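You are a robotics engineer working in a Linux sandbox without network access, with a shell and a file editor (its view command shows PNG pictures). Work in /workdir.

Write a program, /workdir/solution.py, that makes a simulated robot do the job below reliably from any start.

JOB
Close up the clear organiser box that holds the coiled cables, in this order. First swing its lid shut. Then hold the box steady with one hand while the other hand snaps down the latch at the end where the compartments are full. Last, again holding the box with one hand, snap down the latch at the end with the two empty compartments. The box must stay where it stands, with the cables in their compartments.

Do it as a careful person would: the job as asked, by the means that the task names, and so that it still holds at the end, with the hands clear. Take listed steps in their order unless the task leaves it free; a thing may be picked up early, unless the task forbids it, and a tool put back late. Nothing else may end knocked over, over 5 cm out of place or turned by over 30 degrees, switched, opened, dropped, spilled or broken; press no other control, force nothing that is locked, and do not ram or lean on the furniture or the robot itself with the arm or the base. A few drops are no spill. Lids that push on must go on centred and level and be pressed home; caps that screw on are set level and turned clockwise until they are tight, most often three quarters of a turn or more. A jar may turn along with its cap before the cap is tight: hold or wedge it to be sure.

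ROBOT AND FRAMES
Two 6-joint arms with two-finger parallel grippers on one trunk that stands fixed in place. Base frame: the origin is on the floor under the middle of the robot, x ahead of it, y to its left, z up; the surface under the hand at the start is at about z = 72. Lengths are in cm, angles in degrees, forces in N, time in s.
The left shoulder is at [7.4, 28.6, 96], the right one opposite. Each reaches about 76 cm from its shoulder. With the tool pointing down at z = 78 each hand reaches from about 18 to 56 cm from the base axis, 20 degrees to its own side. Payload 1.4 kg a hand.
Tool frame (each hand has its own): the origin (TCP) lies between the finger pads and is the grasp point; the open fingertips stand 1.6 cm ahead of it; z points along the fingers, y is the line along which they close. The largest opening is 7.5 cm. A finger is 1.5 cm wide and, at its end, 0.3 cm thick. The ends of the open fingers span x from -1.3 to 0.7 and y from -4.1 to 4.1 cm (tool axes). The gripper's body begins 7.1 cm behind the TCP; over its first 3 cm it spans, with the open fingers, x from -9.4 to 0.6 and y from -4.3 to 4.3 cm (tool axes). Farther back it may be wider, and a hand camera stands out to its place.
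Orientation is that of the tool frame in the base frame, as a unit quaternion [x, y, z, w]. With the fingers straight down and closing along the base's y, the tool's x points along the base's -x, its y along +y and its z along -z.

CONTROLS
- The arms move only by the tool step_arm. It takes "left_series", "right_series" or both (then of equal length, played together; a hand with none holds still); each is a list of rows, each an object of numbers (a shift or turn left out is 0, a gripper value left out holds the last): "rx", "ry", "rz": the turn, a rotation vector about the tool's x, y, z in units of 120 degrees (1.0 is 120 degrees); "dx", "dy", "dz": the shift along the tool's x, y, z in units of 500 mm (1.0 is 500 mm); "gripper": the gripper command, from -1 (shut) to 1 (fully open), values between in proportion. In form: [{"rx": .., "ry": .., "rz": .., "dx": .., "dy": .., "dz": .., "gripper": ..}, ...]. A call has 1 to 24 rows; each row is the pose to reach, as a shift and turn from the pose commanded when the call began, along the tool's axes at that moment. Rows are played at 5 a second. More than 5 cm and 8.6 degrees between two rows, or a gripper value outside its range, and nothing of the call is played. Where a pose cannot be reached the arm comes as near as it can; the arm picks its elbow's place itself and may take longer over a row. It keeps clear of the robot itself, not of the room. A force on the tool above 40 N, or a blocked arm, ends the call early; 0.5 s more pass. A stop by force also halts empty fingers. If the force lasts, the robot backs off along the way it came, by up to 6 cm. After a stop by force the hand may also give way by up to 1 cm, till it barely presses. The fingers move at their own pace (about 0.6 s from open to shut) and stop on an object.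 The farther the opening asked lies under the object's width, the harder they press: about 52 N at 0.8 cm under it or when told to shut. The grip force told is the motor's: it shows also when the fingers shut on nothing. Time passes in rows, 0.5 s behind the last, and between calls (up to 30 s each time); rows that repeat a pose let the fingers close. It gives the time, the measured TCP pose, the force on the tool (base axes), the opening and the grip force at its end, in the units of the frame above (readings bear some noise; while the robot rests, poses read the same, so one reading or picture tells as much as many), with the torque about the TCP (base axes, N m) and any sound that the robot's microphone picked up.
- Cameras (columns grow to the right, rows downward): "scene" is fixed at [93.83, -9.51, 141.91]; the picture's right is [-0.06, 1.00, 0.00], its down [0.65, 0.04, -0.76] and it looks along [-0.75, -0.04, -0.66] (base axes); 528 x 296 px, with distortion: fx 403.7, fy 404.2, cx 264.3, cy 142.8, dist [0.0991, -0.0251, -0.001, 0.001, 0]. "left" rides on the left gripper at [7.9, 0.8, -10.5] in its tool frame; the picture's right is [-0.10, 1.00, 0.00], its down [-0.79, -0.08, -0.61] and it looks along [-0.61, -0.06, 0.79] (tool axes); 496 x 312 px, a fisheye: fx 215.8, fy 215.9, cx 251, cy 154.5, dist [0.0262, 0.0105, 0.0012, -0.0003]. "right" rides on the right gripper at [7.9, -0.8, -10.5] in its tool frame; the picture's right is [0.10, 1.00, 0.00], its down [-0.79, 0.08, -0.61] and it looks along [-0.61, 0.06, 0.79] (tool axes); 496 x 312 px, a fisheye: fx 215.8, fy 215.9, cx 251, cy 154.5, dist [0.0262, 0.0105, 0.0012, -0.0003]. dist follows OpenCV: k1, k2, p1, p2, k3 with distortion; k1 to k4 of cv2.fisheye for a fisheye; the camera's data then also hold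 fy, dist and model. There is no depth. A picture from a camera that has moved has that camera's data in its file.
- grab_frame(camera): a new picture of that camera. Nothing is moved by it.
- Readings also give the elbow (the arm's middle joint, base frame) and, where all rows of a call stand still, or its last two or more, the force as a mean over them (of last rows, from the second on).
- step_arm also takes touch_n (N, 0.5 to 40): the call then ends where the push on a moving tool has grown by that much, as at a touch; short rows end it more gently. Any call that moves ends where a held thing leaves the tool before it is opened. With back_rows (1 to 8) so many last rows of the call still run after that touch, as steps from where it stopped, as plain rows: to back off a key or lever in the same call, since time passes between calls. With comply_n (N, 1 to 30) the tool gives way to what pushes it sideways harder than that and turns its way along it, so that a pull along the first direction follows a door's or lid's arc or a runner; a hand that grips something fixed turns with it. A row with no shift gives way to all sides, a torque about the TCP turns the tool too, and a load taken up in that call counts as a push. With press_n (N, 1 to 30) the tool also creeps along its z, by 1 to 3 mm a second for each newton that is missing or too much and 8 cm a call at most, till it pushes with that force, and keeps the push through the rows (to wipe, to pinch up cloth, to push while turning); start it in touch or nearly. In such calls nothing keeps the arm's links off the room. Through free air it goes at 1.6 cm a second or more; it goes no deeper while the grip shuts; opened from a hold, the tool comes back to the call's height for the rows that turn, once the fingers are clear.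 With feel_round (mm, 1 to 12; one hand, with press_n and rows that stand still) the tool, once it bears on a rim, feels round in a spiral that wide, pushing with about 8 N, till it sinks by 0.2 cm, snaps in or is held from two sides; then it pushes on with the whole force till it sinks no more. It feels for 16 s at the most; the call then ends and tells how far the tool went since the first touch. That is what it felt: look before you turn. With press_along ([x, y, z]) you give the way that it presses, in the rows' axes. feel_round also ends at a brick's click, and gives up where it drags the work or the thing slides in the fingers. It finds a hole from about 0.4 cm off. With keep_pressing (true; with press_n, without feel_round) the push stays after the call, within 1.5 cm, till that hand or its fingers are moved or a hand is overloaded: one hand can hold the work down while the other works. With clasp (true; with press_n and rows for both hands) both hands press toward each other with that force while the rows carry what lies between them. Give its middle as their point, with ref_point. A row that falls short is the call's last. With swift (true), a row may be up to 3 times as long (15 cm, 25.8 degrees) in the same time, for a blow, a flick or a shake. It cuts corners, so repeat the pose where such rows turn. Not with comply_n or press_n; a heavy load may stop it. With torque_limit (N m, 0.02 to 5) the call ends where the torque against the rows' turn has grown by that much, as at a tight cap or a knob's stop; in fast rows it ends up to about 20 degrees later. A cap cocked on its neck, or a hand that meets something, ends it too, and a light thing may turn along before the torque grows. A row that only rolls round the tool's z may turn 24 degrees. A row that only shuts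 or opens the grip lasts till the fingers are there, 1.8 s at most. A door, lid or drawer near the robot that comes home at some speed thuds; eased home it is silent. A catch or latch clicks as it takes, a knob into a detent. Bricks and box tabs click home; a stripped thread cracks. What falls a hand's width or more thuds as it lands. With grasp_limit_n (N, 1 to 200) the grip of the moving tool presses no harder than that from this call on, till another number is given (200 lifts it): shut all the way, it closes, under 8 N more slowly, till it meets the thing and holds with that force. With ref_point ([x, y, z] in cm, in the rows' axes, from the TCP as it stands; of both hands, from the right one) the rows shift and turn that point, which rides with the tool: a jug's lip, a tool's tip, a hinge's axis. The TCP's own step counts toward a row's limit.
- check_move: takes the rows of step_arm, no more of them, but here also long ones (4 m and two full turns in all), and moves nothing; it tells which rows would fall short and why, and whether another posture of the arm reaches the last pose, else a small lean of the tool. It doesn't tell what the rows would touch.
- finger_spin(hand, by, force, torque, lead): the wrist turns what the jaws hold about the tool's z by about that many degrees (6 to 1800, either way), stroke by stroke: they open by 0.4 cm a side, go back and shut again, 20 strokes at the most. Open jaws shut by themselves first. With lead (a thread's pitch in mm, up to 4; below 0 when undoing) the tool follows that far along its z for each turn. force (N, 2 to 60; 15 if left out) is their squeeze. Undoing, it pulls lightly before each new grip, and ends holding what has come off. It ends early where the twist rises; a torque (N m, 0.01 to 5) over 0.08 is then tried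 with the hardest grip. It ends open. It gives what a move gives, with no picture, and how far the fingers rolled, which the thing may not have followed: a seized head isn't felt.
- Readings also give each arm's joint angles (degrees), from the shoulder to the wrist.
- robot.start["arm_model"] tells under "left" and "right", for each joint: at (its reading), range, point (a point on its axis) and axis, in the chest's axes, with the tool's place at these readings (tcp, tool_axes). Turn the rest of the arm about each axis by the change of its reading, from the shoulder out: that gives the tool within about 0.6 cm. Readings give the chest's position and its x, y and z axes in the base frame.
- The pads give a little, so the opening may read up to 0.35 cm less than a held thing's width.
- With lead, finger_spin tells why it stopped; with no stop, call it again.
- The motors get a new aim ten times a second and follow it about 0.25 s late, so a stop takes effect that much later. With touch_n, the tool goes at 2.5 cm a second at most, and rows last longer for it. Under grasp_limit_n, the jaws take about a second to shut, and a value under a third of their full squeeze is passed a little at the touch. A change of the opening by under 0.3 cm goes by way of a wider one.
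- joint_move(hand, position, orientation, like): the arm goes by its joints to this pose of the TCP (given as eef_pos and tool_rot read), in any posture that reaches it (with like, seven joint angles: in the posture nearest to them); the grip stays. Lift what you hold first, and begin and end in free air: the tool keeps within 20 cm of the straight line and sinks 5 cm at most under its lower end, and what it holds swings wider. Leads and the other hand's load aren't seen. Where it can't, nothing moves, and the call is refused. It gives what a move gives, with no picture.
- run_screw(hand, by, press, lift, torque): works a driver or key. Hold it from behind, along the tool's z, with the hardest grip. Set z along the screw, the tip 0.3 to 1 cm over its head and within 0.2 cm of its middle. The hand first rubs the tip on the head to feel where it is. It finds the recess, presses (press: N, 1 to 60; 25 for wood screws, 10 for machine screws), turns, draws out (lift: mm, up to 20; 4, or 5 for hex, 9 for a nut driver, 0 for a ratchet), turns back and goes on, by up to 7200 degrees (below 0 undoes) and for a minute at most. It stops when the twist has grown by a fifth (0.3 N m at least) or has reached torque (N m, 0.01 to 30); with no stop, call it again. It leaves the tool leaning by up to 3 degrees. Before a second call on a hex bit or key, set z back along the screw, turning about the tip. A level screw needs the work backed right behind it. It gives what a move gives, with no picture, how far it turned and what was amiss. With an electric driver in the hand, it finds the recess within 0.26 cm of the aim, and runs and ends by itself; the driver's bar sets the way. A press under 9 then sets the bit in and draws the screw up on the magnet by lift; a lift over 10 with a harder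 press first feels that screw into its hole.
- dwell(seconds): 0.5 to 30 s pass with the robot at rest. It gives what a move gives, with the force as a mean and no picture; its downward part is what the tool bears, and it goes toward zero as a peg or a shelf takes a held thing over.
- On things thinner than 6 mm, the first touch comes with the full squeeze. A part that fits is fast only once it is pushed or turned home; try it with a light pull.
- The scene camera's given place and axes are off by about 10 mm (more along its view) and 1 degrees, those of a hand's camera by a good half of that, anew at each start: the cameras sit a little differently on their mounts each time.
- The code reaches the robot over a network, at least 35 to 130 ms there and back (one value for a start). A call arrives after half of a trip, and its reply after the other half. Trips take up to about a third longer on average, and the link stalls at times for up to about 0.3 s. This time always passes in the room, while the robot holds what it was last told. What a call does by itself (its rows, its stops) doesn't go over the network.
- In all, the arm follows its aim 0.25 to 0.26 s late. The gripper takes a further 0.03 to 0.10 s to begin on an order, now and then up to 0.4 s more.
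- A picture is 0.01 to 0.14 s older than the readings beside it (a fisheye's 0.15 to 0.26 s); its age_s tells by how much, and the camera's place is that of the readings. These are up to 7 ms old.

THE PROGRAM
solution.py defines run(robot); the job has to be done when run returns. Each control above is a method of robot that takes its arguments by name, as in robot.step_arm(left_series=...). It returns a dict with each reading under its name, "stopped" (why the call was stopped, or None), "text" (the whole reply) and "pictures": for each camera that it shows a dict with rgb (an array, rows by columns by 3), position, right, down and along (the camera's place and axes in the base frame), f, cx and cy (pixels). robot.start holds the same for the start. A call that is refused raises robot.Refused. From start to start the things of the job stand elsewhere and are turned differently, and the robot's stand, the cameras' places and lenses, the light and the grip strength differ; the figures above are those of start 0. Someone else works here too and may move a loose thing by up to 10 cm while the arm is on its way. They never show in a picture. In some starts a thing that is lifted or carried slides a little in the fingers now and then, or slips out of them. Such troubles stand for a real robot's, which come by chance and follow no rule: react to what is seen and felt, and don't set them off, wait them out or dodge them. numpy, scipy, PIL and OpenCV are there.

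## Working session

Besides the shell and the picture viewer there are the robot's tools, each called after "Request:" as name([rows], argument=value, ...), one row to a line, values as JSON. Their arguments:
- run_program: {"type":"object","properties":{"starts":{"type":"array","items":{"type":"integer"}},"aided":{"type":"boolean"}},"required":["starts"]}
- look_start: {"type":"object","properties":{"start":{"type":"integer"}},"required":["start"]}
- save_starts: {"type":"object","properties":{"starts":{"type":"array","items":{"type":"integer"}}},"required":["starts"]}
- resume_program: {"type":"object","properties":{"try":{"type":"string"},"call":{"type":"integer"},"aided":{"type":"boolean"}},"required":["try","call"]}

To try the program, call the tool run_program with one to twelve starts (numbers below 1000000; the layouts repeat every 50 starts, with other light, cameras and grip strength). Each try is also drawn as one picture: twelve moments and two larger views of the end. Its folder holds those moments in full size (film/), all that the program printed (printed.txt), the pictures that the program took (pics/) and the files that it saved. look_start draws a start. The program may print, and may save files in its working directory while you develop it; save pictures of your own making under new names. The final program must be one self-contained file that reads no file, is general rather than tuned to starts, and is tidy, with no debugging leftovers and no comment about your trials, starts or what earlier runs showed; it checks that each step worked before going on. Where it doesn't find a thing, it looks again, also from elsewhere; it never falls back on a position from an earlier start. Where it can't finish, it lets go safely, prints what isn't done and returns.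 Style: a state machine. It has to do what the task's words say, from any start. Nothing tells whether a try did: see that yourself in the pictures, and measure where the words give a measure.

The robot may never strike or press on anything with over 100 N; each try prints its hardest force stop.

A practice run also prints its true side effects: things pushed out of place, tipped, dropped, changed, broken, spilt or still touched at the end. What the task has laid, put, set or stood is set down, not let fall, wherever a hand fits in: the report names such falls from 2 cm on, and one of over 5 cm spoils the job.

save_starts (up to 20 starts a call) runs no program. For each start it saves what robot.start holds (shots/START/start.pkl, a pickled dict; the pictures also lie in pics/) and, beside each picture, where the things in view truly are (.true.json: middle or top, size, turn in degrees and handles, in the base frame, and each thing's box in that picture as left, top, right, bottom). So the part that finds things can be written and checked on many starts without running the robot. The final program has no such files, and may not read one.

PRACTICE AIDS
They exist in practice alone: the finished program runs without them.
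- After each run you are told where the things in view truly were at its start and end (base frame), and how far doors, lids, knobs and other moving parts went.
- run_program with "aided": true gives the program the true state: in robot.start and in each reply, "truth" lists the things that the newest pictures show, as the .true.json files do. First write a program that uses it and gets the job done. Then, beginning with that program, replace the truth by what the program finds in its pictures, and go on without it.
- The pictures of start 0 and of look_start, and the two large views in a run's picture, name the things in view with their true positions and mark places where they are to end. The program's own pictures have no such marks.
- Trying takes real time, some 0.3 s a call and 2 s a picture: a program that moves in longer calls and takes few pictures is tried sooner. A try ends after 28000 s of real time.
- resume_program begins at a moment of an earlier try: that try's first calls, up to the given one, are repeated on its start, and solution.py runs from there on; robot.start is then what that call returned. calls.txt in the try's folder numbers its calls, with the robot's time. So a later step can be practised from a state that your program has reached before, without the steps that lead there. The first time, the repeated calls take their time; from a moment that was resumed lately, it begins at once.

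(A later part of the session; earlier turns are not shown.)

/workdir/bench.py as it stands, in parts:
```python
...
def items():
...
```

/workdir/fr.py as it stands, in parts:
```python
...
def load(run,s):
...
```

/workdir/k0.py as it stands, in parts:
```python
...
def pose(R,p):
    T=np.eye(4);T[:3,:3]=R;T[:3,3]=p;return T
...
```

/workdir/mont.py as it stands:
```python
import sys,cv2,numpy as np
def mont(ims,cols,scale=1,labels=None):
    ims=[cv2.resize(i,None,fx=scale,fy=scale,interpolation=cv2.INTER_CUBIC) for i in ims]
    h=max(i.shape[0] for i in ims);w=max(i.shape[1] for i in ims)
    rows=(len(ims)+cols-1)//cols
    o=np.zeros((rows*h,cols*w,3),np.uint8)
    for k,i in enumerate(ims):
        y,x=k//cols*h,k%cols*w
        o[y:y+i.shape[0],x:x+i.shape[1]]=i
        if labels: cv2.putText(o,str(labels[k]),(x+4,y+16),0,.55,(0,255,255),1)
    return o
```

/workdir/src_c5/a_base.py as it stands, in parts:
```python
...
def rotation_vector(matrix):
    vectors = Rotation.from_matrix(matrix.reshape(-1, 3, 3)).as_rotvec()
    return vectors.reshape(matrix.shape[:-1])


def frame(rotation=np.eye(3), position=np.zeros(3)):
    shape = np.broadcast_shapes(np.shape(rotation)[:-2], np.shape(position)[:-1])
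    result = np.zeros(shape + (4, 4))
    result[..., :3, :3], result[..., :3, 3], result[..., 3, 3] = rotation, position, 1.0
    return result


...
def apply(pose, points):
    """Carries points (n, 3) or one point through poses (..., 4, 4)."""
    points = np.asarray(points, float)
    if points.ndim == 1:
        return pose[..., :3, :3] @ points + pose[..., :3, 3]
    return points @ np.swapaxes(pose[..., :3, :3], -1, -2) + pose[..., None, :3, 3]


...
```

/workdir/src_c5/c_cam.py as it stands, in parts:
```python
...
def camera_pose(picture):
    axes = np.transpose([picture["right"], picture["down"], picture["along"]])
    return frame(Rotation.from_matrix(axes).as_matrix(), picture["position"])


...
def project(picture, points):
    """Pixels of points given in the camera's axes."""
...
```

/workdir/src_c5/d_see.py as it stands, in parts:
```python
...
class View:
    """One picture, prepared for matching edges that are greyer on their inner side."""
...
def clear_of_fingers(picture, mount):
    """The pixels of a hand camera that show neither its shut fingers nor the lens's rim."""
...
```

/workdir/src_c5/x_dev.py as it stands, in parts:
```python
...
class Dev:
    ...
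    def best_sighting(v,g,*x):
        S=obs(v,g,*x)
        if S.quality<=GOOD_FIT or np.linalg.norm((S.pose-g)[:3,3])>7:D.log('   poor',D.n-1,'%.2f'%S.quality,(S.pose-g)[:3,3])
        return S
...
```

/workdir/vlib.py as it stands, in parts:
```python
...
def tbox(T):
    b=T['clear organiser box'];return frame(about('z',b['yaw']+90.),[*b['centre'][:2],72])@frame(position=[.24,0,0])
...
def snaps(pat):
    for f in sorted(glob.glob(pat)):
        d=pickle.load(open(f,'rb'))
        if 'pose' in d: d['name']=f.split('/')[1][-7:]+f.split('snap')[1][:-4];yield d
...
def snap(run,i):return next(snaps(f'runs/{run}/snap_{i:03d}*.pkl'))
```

Request:
resume_program(try="020_start19", call=21, aided=true)

```text
start 19: the program ran to its end; ended at 35 s after 20 calls; force stops 0; side effects: none; picture: runs/022_start19/film.png
truly, at the start (base frame, cm): organiser box lid middle [74.0, -5.6, 81.3], turned to 86.2 degrees (shut 0.0, open 200.0); clear organiser box middle [67.3, -3.8, 73.3], turned -105.0 degrees; right bench drawer middle [31.5, -24.2, 59.3], slid to 0.0 (shut 0.0, open 36.0)
truly, at the end (base frame, cm): organiser box lid middle [74.0, -5.6, 81.3], turned to 86.2 degrees (shut 0.0, open 200.0); clear organiser box middle [67.3, -3.8, 73.3], turned -105.0 degrees; back middle coiled white cable wide plug middle [69.1, -4.7, 73.3], turned 27.0 degrees; back middle coiled white cable middle [70.7, -4.9, 72.8]; back middle coiled white cable small plug middle [72.1, -3.0, 73.5], turned 28.0 degrees; coiled ivory cable wide plug middle [66.0, -3.7, 73.4], turned -169.0 degrees; back left coiled white cable wide plug middle [71.9, 0.3, 73.7], turned 111.0 degrees; coiled ivory cable middle [64.4, -2.8, 72.7]; coiled ivory cable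 small plug middle [61.9, -3.3, 73.4], turned 161.0 degrees; back left coiled white cable middle [72.5, 2.1, 72.7]; back left coiled white cable small plug middle [71.1, 3.9, 73.4], turned 109.0 degrees; front left coiled white cable middle [66.3, 3.2, 72.7]; front left coiled white cable small plug middle [68.0, 4.9, 73.4], turned 20.0 degrees; front left coiled white cable wide plug middle [64.7, 4.0, 73.4], turned 15.0 degrees; fan speed dial middle [89.4, -42.4, 82.0], turned to 0.0 degrees (shut 0.0, open 240.0); socket switch middle [94.0, -39.0, 82.0], turned to -7.0 degrees (shut -7.0, open 7.0)
truly, parts that move: organiser box lid turns from 0 (shut) to 200 (open) degrees: 86.2 at the start, 86.2 to 86.2 on the way, 86.2 at the end; right bench drawer slides from 0 (shut) to 360 (open) mm: 0 at the start, 0 to 0 on the way, 0 at the end; fan speed dial turns from 0 (shut) to 240 (open) degrees: 0 at the start, 0 to 0 on the way, 0 at the end; socket switch turns from -7 (shut) to 7 (open) degrees: -7 at the start, -7 to -7 on the way, -7 at the end; right organiser box latch turns from 0 (shut) to 110 (open) degrees: 88 at the start, 88 to 88 on the way, 88 at the end
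[61.34, -17.48, 99.12] [18.0, 25.8, 0.0, 90.8, 6.6, 95.4, -55.3] [-4.5, -1.86, -0.91]
[67.47, -17.15, 99.82] [16.2, 39.0, 0.0, 69.6, 13.3, 94.1, -56.5] [-7.12, -1.79, -1.43]
[70.49, -17.16, 99.62] [15.3, 47.7, 0.0, 54.8, 19.8, 93.4, -56.9] [-7.34, -1.65, -1.74]
[71.97, -17.18, 99.41] [14.9, 53.1, 0.0, 45.2, 24.1, 93.1, -57.1] [-12.15, -2.84, -3.5]
[73.52, -17.16, 99.6] [14.5, 61.1, 0.0, 29.9, 31.3, 92.8, -57.3] [-12.95, -2.74, -3.05]
{'left': {'at': [39.06, 6.71, 0.0, 88.49, 84.58, 89.42, 38.93], 'range': [[-148.0, 173.0], [-88.0, 118.0], [0.0, 0.0], [2.0, 175.0], [-88.0, 88.0], [2.0, 178.0], [-118.0, 118.0]], 'point': [[6.0, 30.0, -4.09], [7.55, 28.74, 0.0], [7.55, 28.74, 0.0], [9.95, 26.79, 26.22], [29.31, 11.07, 29.97], [32.41, 8.57, 22.59], [29.33, 11.02, 19.04]], 'axis': [[0.0, 0.0, -1.0], [0.6302, 0.7765, 0.0], [0.0, 0.0, 0.0], [0.6302, 0.7765, 0.0], [0.6302, 0.7765, 0.0], [0.7764, -0.6302, 0.0039], [0.0033, 0.0103, 0.9999]], 'slides': [False, False, False, False, False, False, False], 'tcp': [24.88, 10.9, 5.96], 'tool_axes': [[-1.0, 0.0023, 0.0033], [0.0023, 0.9999, -0.0103], [-0.0033, -0.0103, -0.9999]]}, 'right': {'at': [26.02, 7.29, 0.0, 87.7, 84.3, 89.55, 26.04], 'range': [[-148.0, 173.0], [-88.0, 118.0], [0.0, 0.0], [2.0, 175.0], [-88.0, 88.0], [2.0, 178.0], [-118.0, 118.0]], 'point': [[6.0, -30.0, -4.09], [7.8, -29.12, 0.0], [7.8, -29.12, 0.0], [10.81, -27.65, 26.19], [33.21, -16.72, 30.03], [36.84, -14.95, 22.68], [33.32, -16.63, 19.1]], 'axis': [[0.0, 0.0, 1.0], [-0.4387, 0.8986, 0.0], [0.0, 0.0, 0.0], [-0.4387, 0.8986, 0.0], [-0.4387, 0.8986, 0.0], [-0.8986, -0.4386, -0.0123], [0.0076, 0.0125, -0.9999]], 'slides': [False, False, False, False, False, False, False], 'tcp': [29.02, -16.47, 5.97], 'tool_axes': [[-1.0, 0.0003, -0.0076], [0.0002, 0.9999, 0.0125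], [0.0076, 0.0125, -0.9999]]}}
```

```bash
cd /workdir; python - <<'E'
from vlib import *
o=pickle.load(open('runs/022_start19/out.pkl','rb'))
ims=[];ims2=[]
for c,p,r,t in o:
    im=(255*(p['rgb'][:,:,::-1]/255.)**.75).astype(np.uint8)
    if c=='scene':
        im=cv2.resize(im[:220,100:340],None,fx=1.6,fy=1.6,interpolation=cv2.INTER_CUBIC)
        P=frame(Rotation.from_quat(r['right_tool_rot']).as_matrix(),r['right_eef_pos'])
        for q in (TIP,[0,0,-7],[7.9,-.8,-10.5]):
            px=project(p,apply(np.linalg.inv(camera_pose(p)),apply(P,q)))-[100,0];cv2.circle(im,tuple((px*1.6).astype(int).tolist()),3,(0,0,255),-1)
        ims.append(im)
    else: ims2.append(cv2.resize(im[:,150:490],(384,352)))
cv2.imwrite('v/a.png',mont(ims+ims2,5,1))
E
```

```text
(no output)
```

View /workdir/v/a.png

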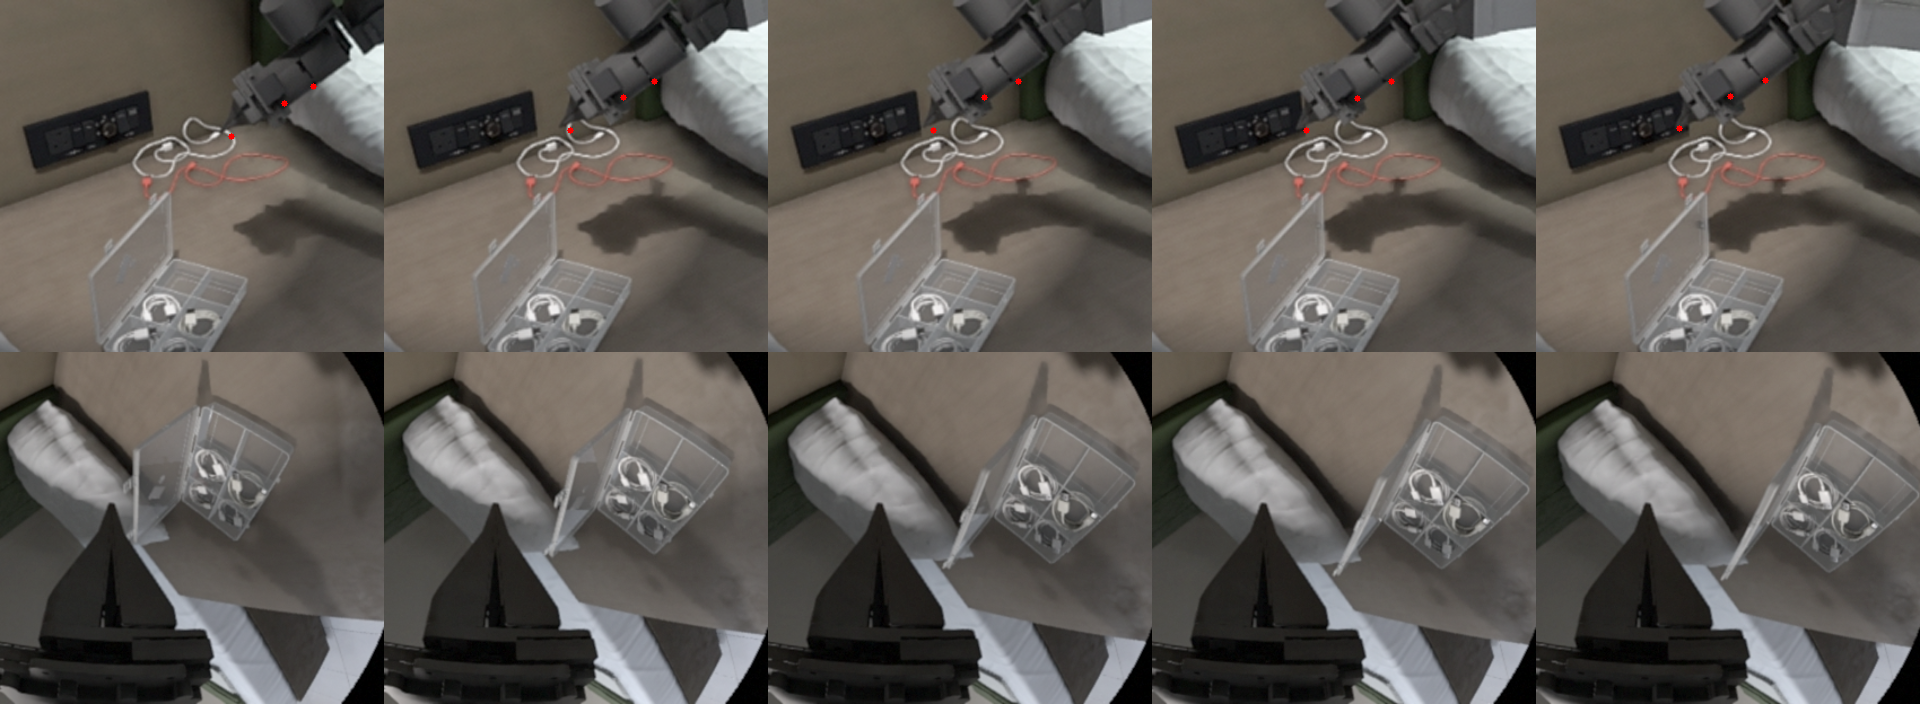

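```bash
cd /workdir; python - <<'E'
from vlib import *
o=pickle.load(open('runs/022_start19/out.pkl','rb'))
d=snap('020_start19',31);T=tbox(d['truth']);Ti=np.linalg.inv(T)
ims=[]
for c,p,r,t in o:
    if c=='right':
        P=frame(Rotation.from_quat(r['right_tool_rot']).as_matrix(),r['right_eef_pos']);tip=apply(P,TIP)
        v=View(p,P@d['mount'][c],clear_of_fingers(p,d['mount'][c]))
        best=best_sighting(v,T,tip,FIRST_LOOK,UPRIGHT,d['flaps']);Q=np.linalg.inv(best.pose)
        print('read',apply(Ti,tip),'fit q %.2f'%best.quality,'tip',apply(Q,tip),'lid',round(best.lid), 'skew',np.degrees(rotation_vector(best.pose[:3,:3]@T[:3,:3].T)))
print(P,d['pose']['right'],camera_pose(p),camera_pose(d['pic']),sep='\n')
g=lambda p:(255*(p['rgb'][:,:,::-1]/255.)**.75).astype(np.uint8)
cv2.imwrite('v/a.png',mont([g(o[-2][1]),g(d['pic']),g(snap('020_start19',19)['pic']),g(snap('020_start19',39)['pic'])],2,1.8))
E
grep -n "" runs/020_start19/calls.txt | sed -n 76,86p
```

```text
read [ -1.24 -14.25  26.21] fit q 0.48 tip [  0.21 -14.83  24.53] lid 87 skew [ 4.6  -5.16 -2.88]
read [  4.61 -12.33  26.93] fit q 0.41 tip [  4.61 -12.79  25.25] lid 85 skew [ 4.96 -2.4  -2.12]
read [  7.53 -11.57  26.72] fit q 0.36 tip [  8.4  -11.93  24.84] lid 87 skew [ 4.52 -4.26 -2.58]
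read [  8.96 -11.21  26.51] fit q 0.38 tip [  9.25 -11.84  24.41] lid 87 skew [ 3.99 -3.27 -1.79]
read [ 10.45 -10.79  26.7 ] fit q 0.40 tip [ 11.09 -13.22  25.06] lid 90 skew [ 3.43 -4.88 -2.65]
[[ -0.1   -0.55   0.83  73.52]
 [ -0.89   0.41   0.16 -17.16]
 [ -0.43  -0.73  -0.53  99.6 ]
 [  0.     0.     0.     1.  ]]
[[ -0.1   -0.56   0.82  73.61]
 [ -0.9    0.41   0.17 -17.31]
 [ -0.43  -0.72  -0.54  99.19]
 [  0.     0.     0.     1.  ]]
[[ -0.99  -0.08   0.11  48.13]
 [ -0.13   0.59  -0.8   59.52]
 [ -0.    -0.8   -0.6  140.45]
 [  0.     0.     0.     1.  ]]
[[ -0.58  -0.46   0.67  64.52]
 [  0.31   0.64   0.7  -26.57]
 [ -0.75   0.62  -0.22 101.58]
 [  0.     0.     0.     1.  ]]
76:76 145.3 s joint_move
77:77 146.4 s dwell
78:78 146.5 s grab_frame
79:79 147.6 s dwell
80:80 147.7 s grab_frame
81:81 147.8 s grab_frame
82:82 157.3 s joint_move
83:83 158.4 s dwell
84:84 158.5 s grab_frame
85:85 164.1 s joint_move
86:86 165.9 s joint_move
```

View /workdir/v/a.png

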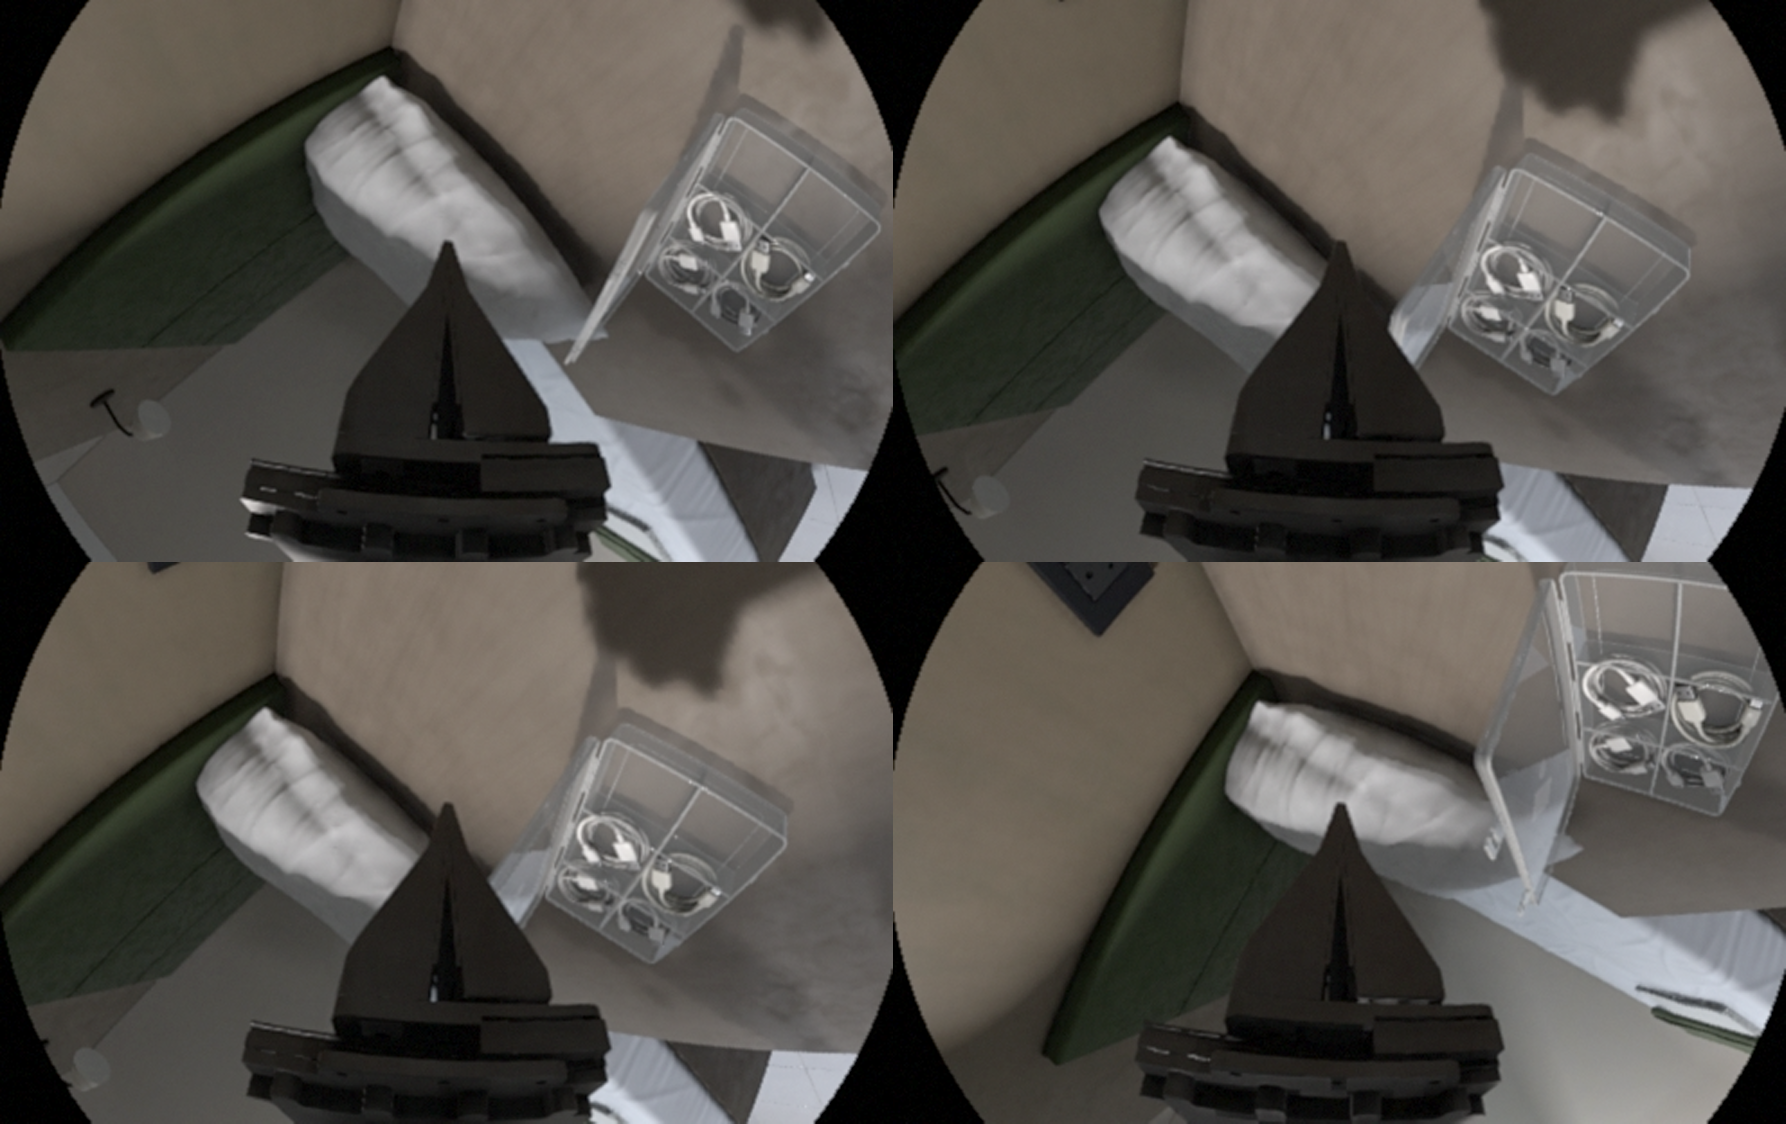

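```bash
cd /workdir; cat > solution.py <<'E'
import pickle
def run(robot):
    out=[]
    r=robot.joint_move(hand='right',position=[73.61,-17.31,99.6],orientation=[-0.509, 0.716, -0.193, 0.437],like=[14,62,0,29,32,92,-58]);print(r['text'])
    for k in range(16):
        g=robot.grab_frame(camera='right');p=g['pictures']['right'];out.append((p,{k:v for k,v in g.items() if k!='pictures'}))
        print(g.get('t'),p['position'],p['age_s'],g.get('right_joint angles'))
        if k>=11:robot.dwell(seconds=0.5)
    pickle.dump(out,open('out.pkl','wb'))
E
```

```text
(no output)
```

Request:
resume_program(try="020_start19", call=21, aided=true)

```text
start 19: the program ran to its end; ended at 31 s after 22 calls; force stops 1, the hardest at 40 N; side effects: none; picture: runs/023_start19/film.png
truly, at the start (base frame, cm): organiser box lid middle [74.0, -5.6, 81.3], turned to 86.2 degrees (shut 0.0, open 200.0); clear organiser box middle [67.3, -3.8, 73.3], turned -105.0 degrees; right bench drawer middle [31.5, -24.2, 59.3], slid to 0.0 (shut 0.0, open 36.0)
truly, at the end (base frame, cm): organiser box lid middle [74.0, -5.6, 81.3], turned to 86.2 degrees (shut 0.0, open 200.0); clear organiser box middle [67.3, -3.8, 73.3], turned -105.0 degrees; back middle coiled white cable wide plug middle [69.1, -4.7, 73.3], turned 27.0 degrees; back middle coiled white cable middle [70.7, -4.9, 72.8]; back middle coiled white cable small plug middle [72.1, -3.0, 73.5], turned 28.0 degrees; coiled ivory cable wide plug middle [66.0, -3.7, 73.4], turned -169.0 degrees; coiled ivory cable middle [64.4, -2.8, 72.7]; back left coiled white cable wide plug middle [71.9, 0.3, 73.7], turned 111.0 degrees; coiled ivory cable small plug middle [61.9, -3.3, 73.4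], turned 161.0 degrees; back left coiled white cable middle [72.5, 2.1, 72.7]; back left coiled white cable small plug middle [71.1, 3.9, 73.4], turned 109.0 degrees; front left coiled white cable middle [66.3, 3.2, 72.7]; front left coiled white cable wide plug middle [64.7, 4.0, 73.4], turned 15.0 degrees; front left coiled white cable small plug middle [68.0, 4.9, 73.4], turned 20.0 degrees; fan speed dial middle [89.4, -42.4, 82.0], turned to 0.0 degrees (shut 0.0, open 240.0); red cable wide plug middle [82.2, -39.8, 72.4], turned -170.0 degrees
truly, parts that move: organiser box lid turns from 0 (shut) to 200 (open) degrees: 86.2 at the start, 86.2 to 86.2 on the way, 86.2 at the end; right bench drawer slides from 0 (shut) to 360 (open) mm: 0 at the start, 0 to 0 on the way, 0 at the end; fan speed dial turns from 0 (shut) to 240 (open) degrees: 0 at the start, 0 to 0 on the way, 0 at the end; right organiser box latch turns from 0 (shut) to 110 (open) degrees: 88 at the start, 88 to 88 on the way, 88 at the end; socket switch turns from -7 (shut) to 7 (open) degrees: -7 at the start, -7 to -7 on the way, -7 at the end
t: 22.6
left_eef_pos: [32.44, 24.47, 101.43]
left_tool_rot: [0.289, 0.923, -0.076, 0.244]
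left_wrist_force: [1.1, -0.3, 1.5]
left_moment: [0.02, -0.01, 0.0]
left_gripper_width: 0.03
left_finger_force: 35.8
left_joint angles: [7.6, -16.1, 0.0, 112.4, 56.9, 77.1, -24.1]
left_elbow: [0.64, 30.71, 121.37]
right_eef_pos: [73.71, -17.4, 100.79]
right_tool_rot: [-0.503, 0.713, -0.192, 0.45]
right_wrist_force: [-14.2, -2.8, -2.1]
right_moment: [0.06, -0.06, 0.03]
right_gripper_width: 0.0
right_finger_force: 40.2
right_joint angles: [14.0, 61.9, 0.0, 26.1, 33.4, 91.7, -57.3]
right_elbow: [30.62, -23.62, 108.21]
chest position: [0.01, 0.01, 96.01]
chest axes: [[1.0, 0.0001, 0.0], [-0.0001, 1.0, 0.0], [0.0, 0.0, 1.0]]
None [ 64.66 -26.67 103.47] 0.168 None
None [ 64.59 -26.64 103.64] 0.187 None
None [ 64.67 -26.62 103.72] 0.174 None
None [ 64.66 -26.64 103.62] 0.183 None
None [ 64.61 -26.66 103.99] 0.17 None
None [ 64.59 -26.66 104.08] 0.189 None
None [ 64.62 -26.66 103.87] 0.175 None
None [ 64.61 -26.66 103.63] 0.162 None
None [ 64.58 -26.67 103.52] 0.181 None
None [ 64.58 -26.65 103.6 ] 0.168 None
None [ 64.61 -26.66 103.49] 0.187 None
None [ 64.61 -26.65 103.06] 0.173 None
None [ 64.47 -26.69 103.02] 0.166 None
None [ 64.17 -26.84  99.53] 0.164 None
None [ 64.17 -26.83  99.41] 0.166 None
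None [ 64.17 -26.83  99.42] 0.192 None
```

```bash
cd /workdir; cat runs/023_start19/calls.txt | tail -24; python - <<'E'
from vlib import *
o=pickle.load(open('runs/023_start19/out.pkl','rb'))
print(o[0][1].keys(), o[0][1]['text'][:600])
g=lambda p:(255*(p['rgb'][:,:,::-1]/255.)**.75).astype(np.uint8)
cv2.imwrite('v/a.png',mont([g(p) for p,_ in o],4,1,[str(i) for i in range(16)]))
E
```

```text
20 20.6 s grab_frame
21 20.8 s grab_frame
22 22.6 s joint_move
23 22.7 s grab_frame
24 22.9 s grab_frame
25 23.0 s grab_frame
26 23.1 s grab_frame
27 23.2 s grab_frame
28 23.3 s grab_frame
29 23.4 s grab_frame
30 23.6 s grab_frame
31 23.7 s grab_frame
32 23.8 s grab_frame
33 23.9 s grab_frame
34 24.1 s grab_frame
35 25.2 s dwell
36 25.3 s grab_frame
37 26.8 s dwell
38 26.9 s grab_frame
39 28.1 s dwell
40 28.2 s grab_frame
41 29.3 s dwell
42 29.4 s grab_frame
43 30.5 s dwell
dict_keys(['stopped', 'text', 'taken', 'truth']) taken
```

View /workdir/v/a.png

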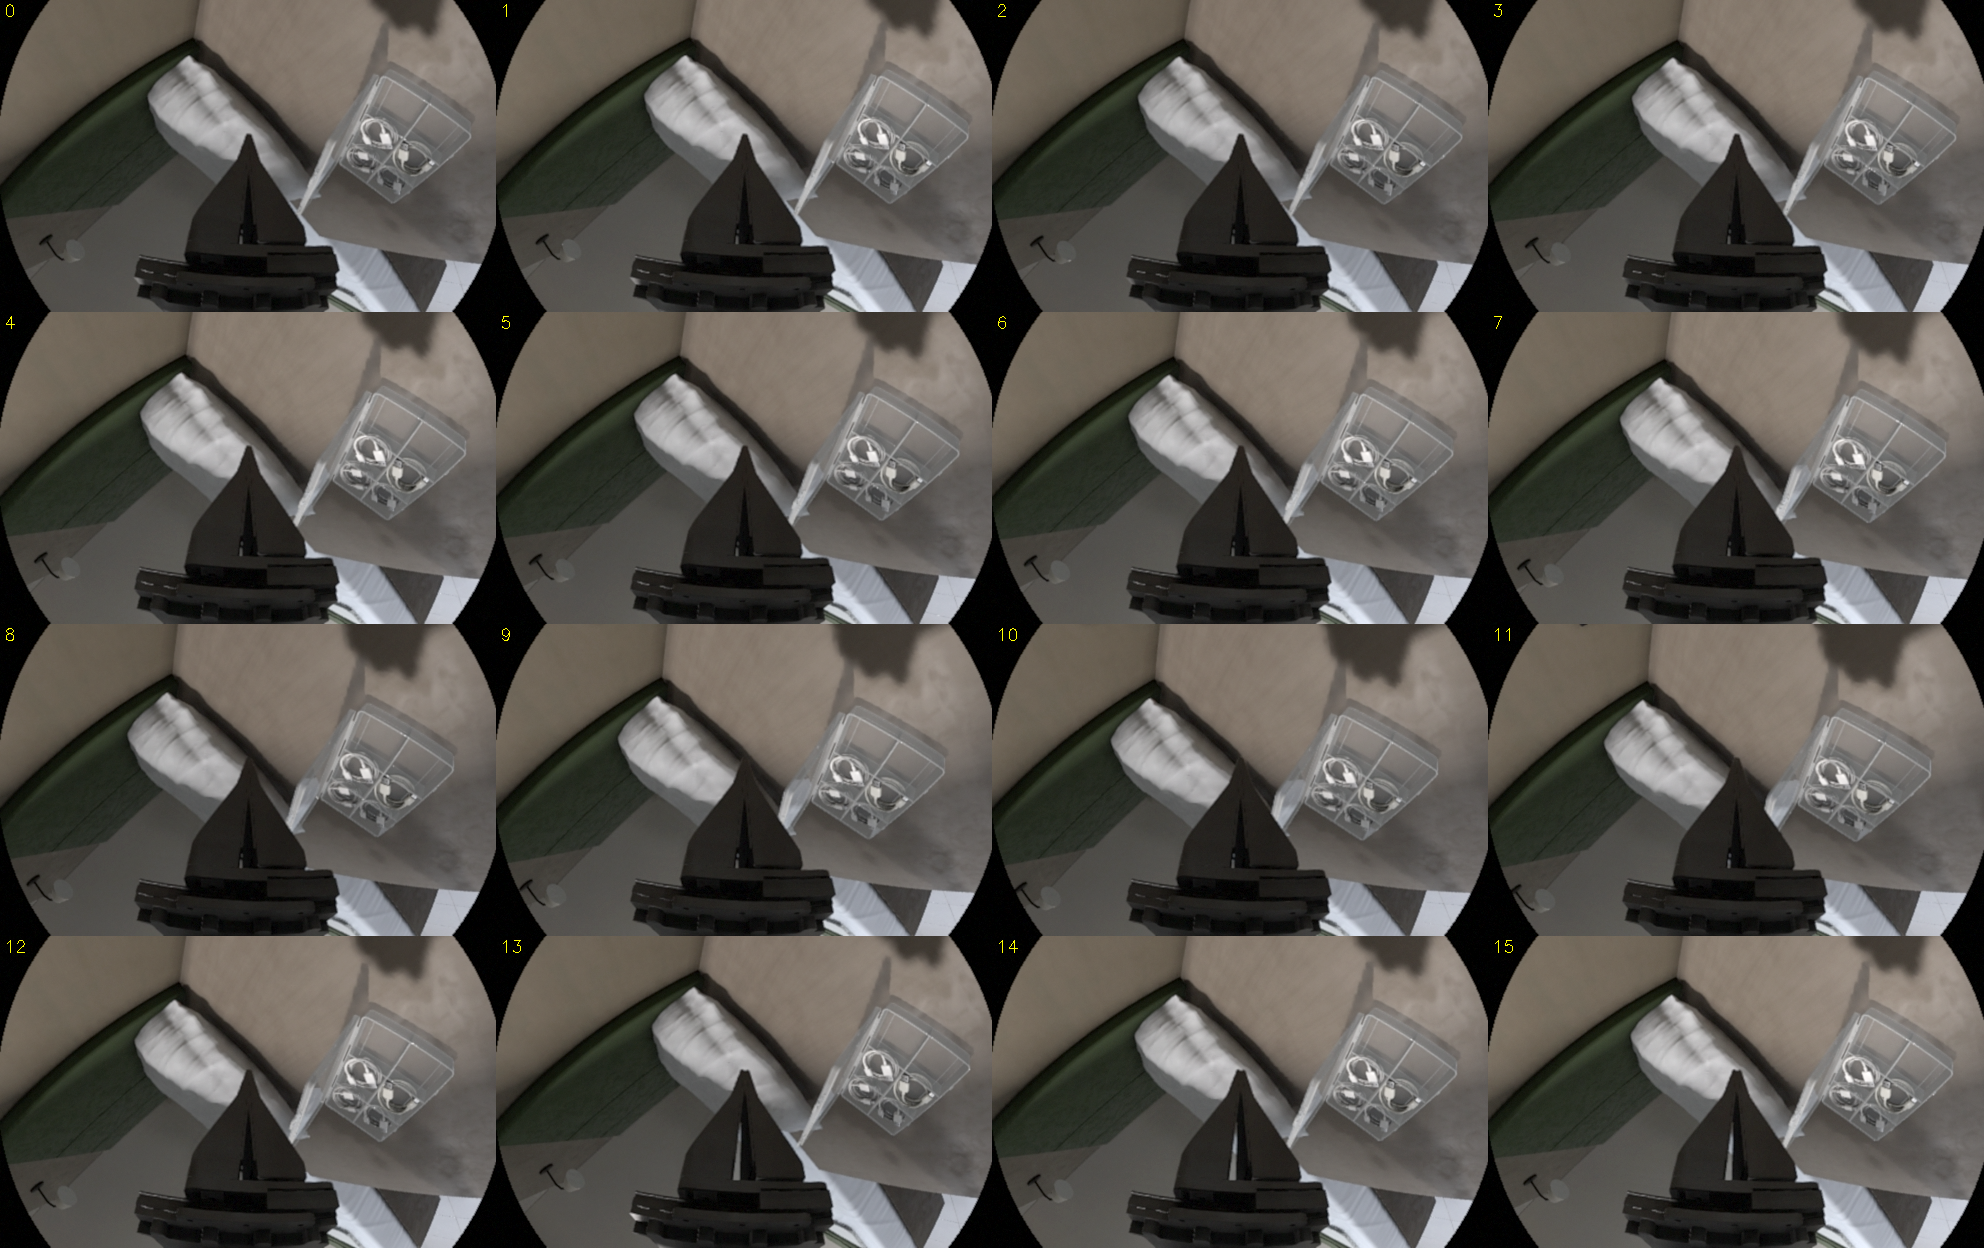

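View /workdir/runs/023_start19/film.png

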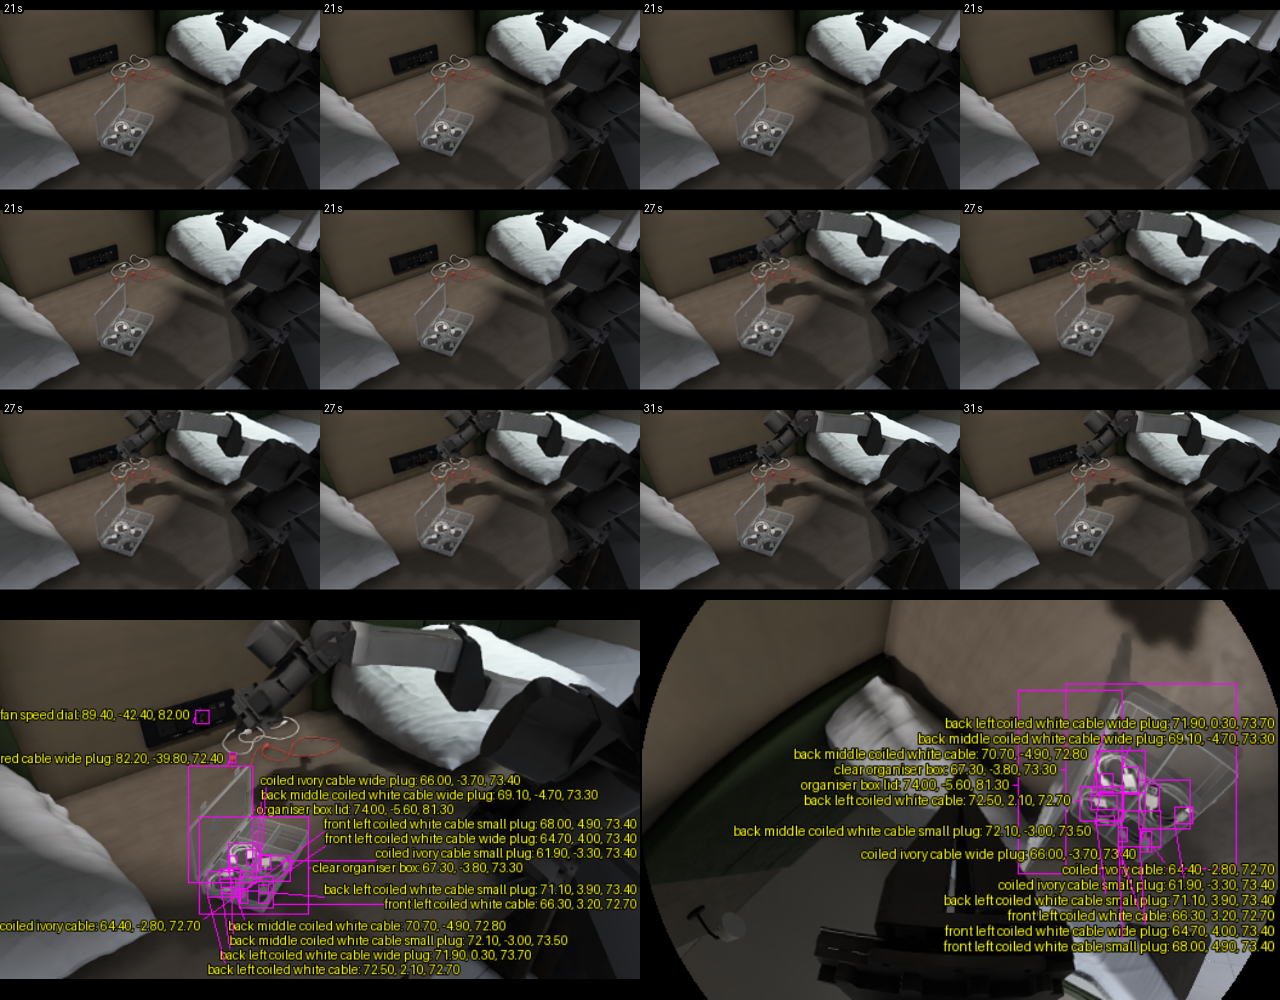

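```bash
cd /workdir; python - <<'E'
from vlib import *
for run in ('020_start15','020_start17','020_start32','020_start19'):
    print(run);last=None
    for d in snaps(f'runs/{run}/snap_*.pkl'):
        T=d['truth'];names=sorted(k for k in T if 'plug' in k and 'coil' in k)
        if len(names)<8:continue
        b=T['clear organiser box']['yaw']
        y=np.array([T[k]['yaw'] for k in names])
        if last is None: y0=y;b0=b;print([''.join(w[0] for w in n.split()) for n in names])
        if last is None or np.abs(y-last).max()>1.5: print('  ',d['name'][8:],((y-y0+180)%360-180).astype(int),'box',b-b0);last=y
E
```

```text
020_start15
['blcwcsp', 'blcwcwp', 'bmcwcsp', 'bmcwcwp', 'cicsp', 'cicwp', 'flcwcsp', 'flcwcwp']
   000_left_prepare [0 0 0 0 0 0 0 0] box 0.0
   008_left_survey [ 0  1 -5  1  0  0 -2  1] box 0.0
   014_left_fold_flap [-1  2 -7  1  0  0 -2  1] box 0.0
   015_left_check_latch [ -8  -2 -17  -4  -5  -3 -10  -4] box -5.0
   018_right_fold_flap [ -8  -3 -24  -4  -4  -3 -10  -4] box -5.0
   020_right_check_latch [ -9  -3 -31  -4  -4  -3 -30  -2] box -5.0
020_start17
['blcwcsp', 'blcwcwp', 'bmcwcsp', 'bmcwcwp', 'cicsp', 'cicwp', 'flcwcsp', 'flcwcwp']
   007_right_shut_lid [0 0 0 0 0 0 0 0] box 0.0
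   014_left_fold_flap [ 0  0 -2  1  0  1 -1  1] box 0.0
   015_left_check_latch [-1  0 -6  1  0  1 -3  1] box 0.0
   019_right_fold_flap [-1  0 -8  1  0  1 -4  1] box 0.0
   020_right_check_latch [  2   6  -7   6   5   7 -18   7] box 5.0
   028_right_check_latch [  4  14 -16  14  13  16 -11  16] box 14.0
   036_right_check_latch [ -2  18 -14  18  16  19  -8  19] box 17.0
   044_right_check_latch [ -2  23 -13  22  20  23  -5  24] box 21.0
   052_right_check_latch [ -1  24 -12  23  21  24  -4  26] box 23.0
   060_right_check_latch [ 4 29 -7 28 26 29  0 30] box 28.0
020_start32
['blcwcsp', 'blcwcwp', 'bmcwcsp', 'bmcwcwp', 'cicsp', 'cicwp', 'flcwcsp', 'flcwcwp']
   000_left_prepare [0 0 0 0 0 0 0 0] box 0.0
   019_left_fold_flap [ 0  1 -1  1  0  1  0  2] box 0.0
   020_left_check_latch [-5 -2 -8 -3 -4 -3 -8  0] box -4.0
   028_left_check_latch [ -7  -2 -11  -3  -5  -4 -14  -1] box -5.0
   032_right_fold_flap [ -8  -3 -12  -3  -5  -4 -18  -1] box -5.0
   033_right_check_latch [ -9  -3 -14  -3  -5  -3 -30  -1] box -5.0
020_start19
['blcwcsp', 'blcwcwp', 'bmcwcsp', 'bmcwcwp', 'cicsp', 'cicwp', 'flcwcsp', 'flcwcwp']
   007_right_shut_lid [0 0 0 0 0 0 0 0] box 0.0
```

```bash
cd /workdir; python - <<'E'
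import glob,re,numpy as np,pickle
np.set_printoptions(precision=1,suppress=True,linewidth=200)
rows=[]
for f in sorted(glob.glob('runs/01[6-9]*/log.txt')+glob.glob('runs/020*/log.txt')):
    for l in open(f):
        m=re.search(r'see (\d+) (\w+) q ([\d.]+) lid (-?\d+).*vs true \[([^\]]*)\] skew \[([^\]]*)\] tilt (\d+)',l)
        if m:
            g=glob.glob(f[:-7]+'snap_%03d*'%int(m[1]))[0];d=pickle.load(open(g,'rb'))
            rows.append((f[5:-8],int(m[1]),m[2],d['tag'],float(m[3]),np.array(m[5].split(),float),np.array(m[6].split(),float),np.degrees(d['joints'][m[2]][2])))
for tag in('shut_lid','approach_latch','fold_flap','check_latch'):
    r=[x for x in rows if x[3]==tag];E=np.array([x[5] for x in r]);S=np.array([x[6] for x in r])
    print(tag,len(r),'mean',E.mean(0),'sd',E.std(0),'max',np.abs(E).max(0),'skew sd',S.std(0),'max',np.abs(S).max(0),'q',np.percentile([x[4] for x in r],[0,10,50,90])*100)
for x in rows:
    if np.abs(x[5]).max()>1.6 or x[4]<0.3:print(x[:5],x[5],x[6],round(x[7]))
E
```

```text
shut_lid 8 mean [-0.4 -0.4  1.1] sd [0.6 0.2 0.6] max [1.4 0.6 2.4] skew sd [2.  1.5 1.5] max [4.7 4.8 3.6] q [36.  36.  46.  55.3]
approach_latch 72 mean [ 0.1  0.2 -0.1] sd [0.4 1.  1. ] max [1.6 6.4 3.8] skew sd [2.2 3.  2.3] max [ 6.7 10.1  5.8] q [23. 34. 41. 47.]
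fold_flap 54 mean [ 0.   0.3 -0.4] sd [0.4 1.  0.9] max [1.  5.2 3. ] skew sd [2.  2.8 2.2] max [6.7 6.4 5.7] q [26.  31.3 36.  41. ]
check_latch 27 mean [ 0.   0.2 -0.2] sd [0.6 1.1 1.1] max [1.4 4.1 3.3] skew sd [2.1 2.8 3.1] max [ 5.6 10.6  7.6] q [28.  32.4 40.  46.8]
('018_start0', 7, 'right', 'shut_lid', 0.45) [-0.2 -0.5  1.7] [ 3.3 -1.9 -3.6] 87
('018_start7', 11, 'left', 'approach_latch', 0.46) [ 0.8  0.8 -2.9] [ 5.6  4.8 -2.2] 155
('018_start7', 15, 'left', 'approach_latch', 0.46) [ 0.9  0.9 -3. ] [ 6.   4.6 -2.9] 156
('018_start7', 19, 'left', 'approach_latch', 0.46) [ 0.6  0.6 -2.9] [ 5.   5.1 -2.7] 152
('018_start7', 21, 'left', 'fold_flap', 0.43) [ 0.7  0.6 -2.8] [ 5.1  5.1 -2.9] 152
('018_start7', 22, 'left', 'fold_flap', 0.38) [ 0.8  0.4 -3. ] [ 5.3  5.7 -3. ] 155
('018_start7', 23, 'left', 'check_latch', 0.3) [-0.5 -1.1 -3. ] [5.4 0.3 1.8] 146
('019_start14', 14, 'left', 'fold_flap', 0.29) [-0.3 -0.9  0.3] [ 0.4 -2.7 -1.2] 110
('019_start14', 21, 'left', 'fold_flap', 0.29) [-0.2 -0.7  0.4] [ 0.1 -2.  -1.5] 112
('019_start19', 8, 'right', 'approach_latch', 0.3) [1.1 1.2 3.8] [ 1.9 -4.1 -0.6] 40
('019_start7', 11, 'left', 'approach_latch', 0.44) [ 0.3  0.1 -2.6] [ 4.   4.3 -2.5] 147
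('019_start7', 13, 'left', 'fold_flap', 0.41) [ 0.3  0.1 -2.6] [ 4.   4.7 -2.9] 147
('019_start7', 14, 'left', 'fold_flap', 0.36) [ 0.5 -0.  -2.5] [ 3.7  5.3 -2.8] 148
('019_start7', 15, 'left', 'check_latch', 0.4) [ 1.3  0.1 -3.3] [ 4.6  4.9 -2. ] 147
('019_start7', 19, 'left', 'approach_latch', 0.46) [ 1.   0.6 -2.4] [ 6.7  5.8 -2.8] 154
('019_start7', 21, 'left', 'fold_flap', 0.41) [ 1.   0.6 -2.4] [ 6.7  6.  -3. ] 154
('019_start7', 22, 'left', 'fold_flap', 0.39) [ 0.8  0.3 -2.8] [ 5.9  6.4 -2.9] 154
('019_start7', 23, 'left', 'check_latch', 0.42) [ 1.4  0.5 -3. ] [ 5.6  5.5 -1.9] 148
('020_start1', 13, 'right', 'approach_latch', 0.24) [0.2 6.4 0.6] [-3.   4.   1.3] 34
('020_start1', 18, 'right', 'approach_latch', 0.23) [-0.7  0.9  0.7] [ 2.5 -1.3 -1.2] 73
('020_start15', 12, 'right', 'approach_latch', 0.42) [1.6 0.7 1.8] [ 3.4 -5.6 -0.7] 37
('020_start15', 19, 'right', 'fold_flap', 0.4) [-0.2  1.9  0.8] [ 2.8 -4.  -5.7] 110
('020_start17', 7, 'right', 'shut_lid', 0.39) [ 0.3 -0.5  2.4] [ 4.7  0.3 -1.5] 37
('020_start17', 48, 'right', 'approach_latch', 0.34) [-0.9  1.6 -0.7] [ 0.2 -4.2 -4.8] 98
('020_start17', 51, 'right', 'fold_flap', 0.28) [-0.6  2.4 -1.5] [ 1.6 -5.6 -4.2] 97
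('020_start17', 52, 'right', 'check_latch', 0.29) [-0.8  3.  -0.1] [ 1.5 -1.2 -3.2] 104
('020_start17', 64, 'right', 'approach_latch', 0.34) [-0.7  2.8 -0.9] [ 0.9 -3.6 -2.8] 107
('020_start17', 66, 'right', 'fold_flap', 0.34) [-0.7  2.8 -1.1] [ 1.  -3.8 -2.5] 107
('020_start17', 67, 'right', 'fold_flap', 0.26) [-0.8  5.2 -1.4] [ 1.6 -5.1 -4.5] 110
('020_start17', 68, 'right', 'check_latch', 0.28) [-1.4  4.1 -0.9] [  3.  -10.6  -2.5] 92
```

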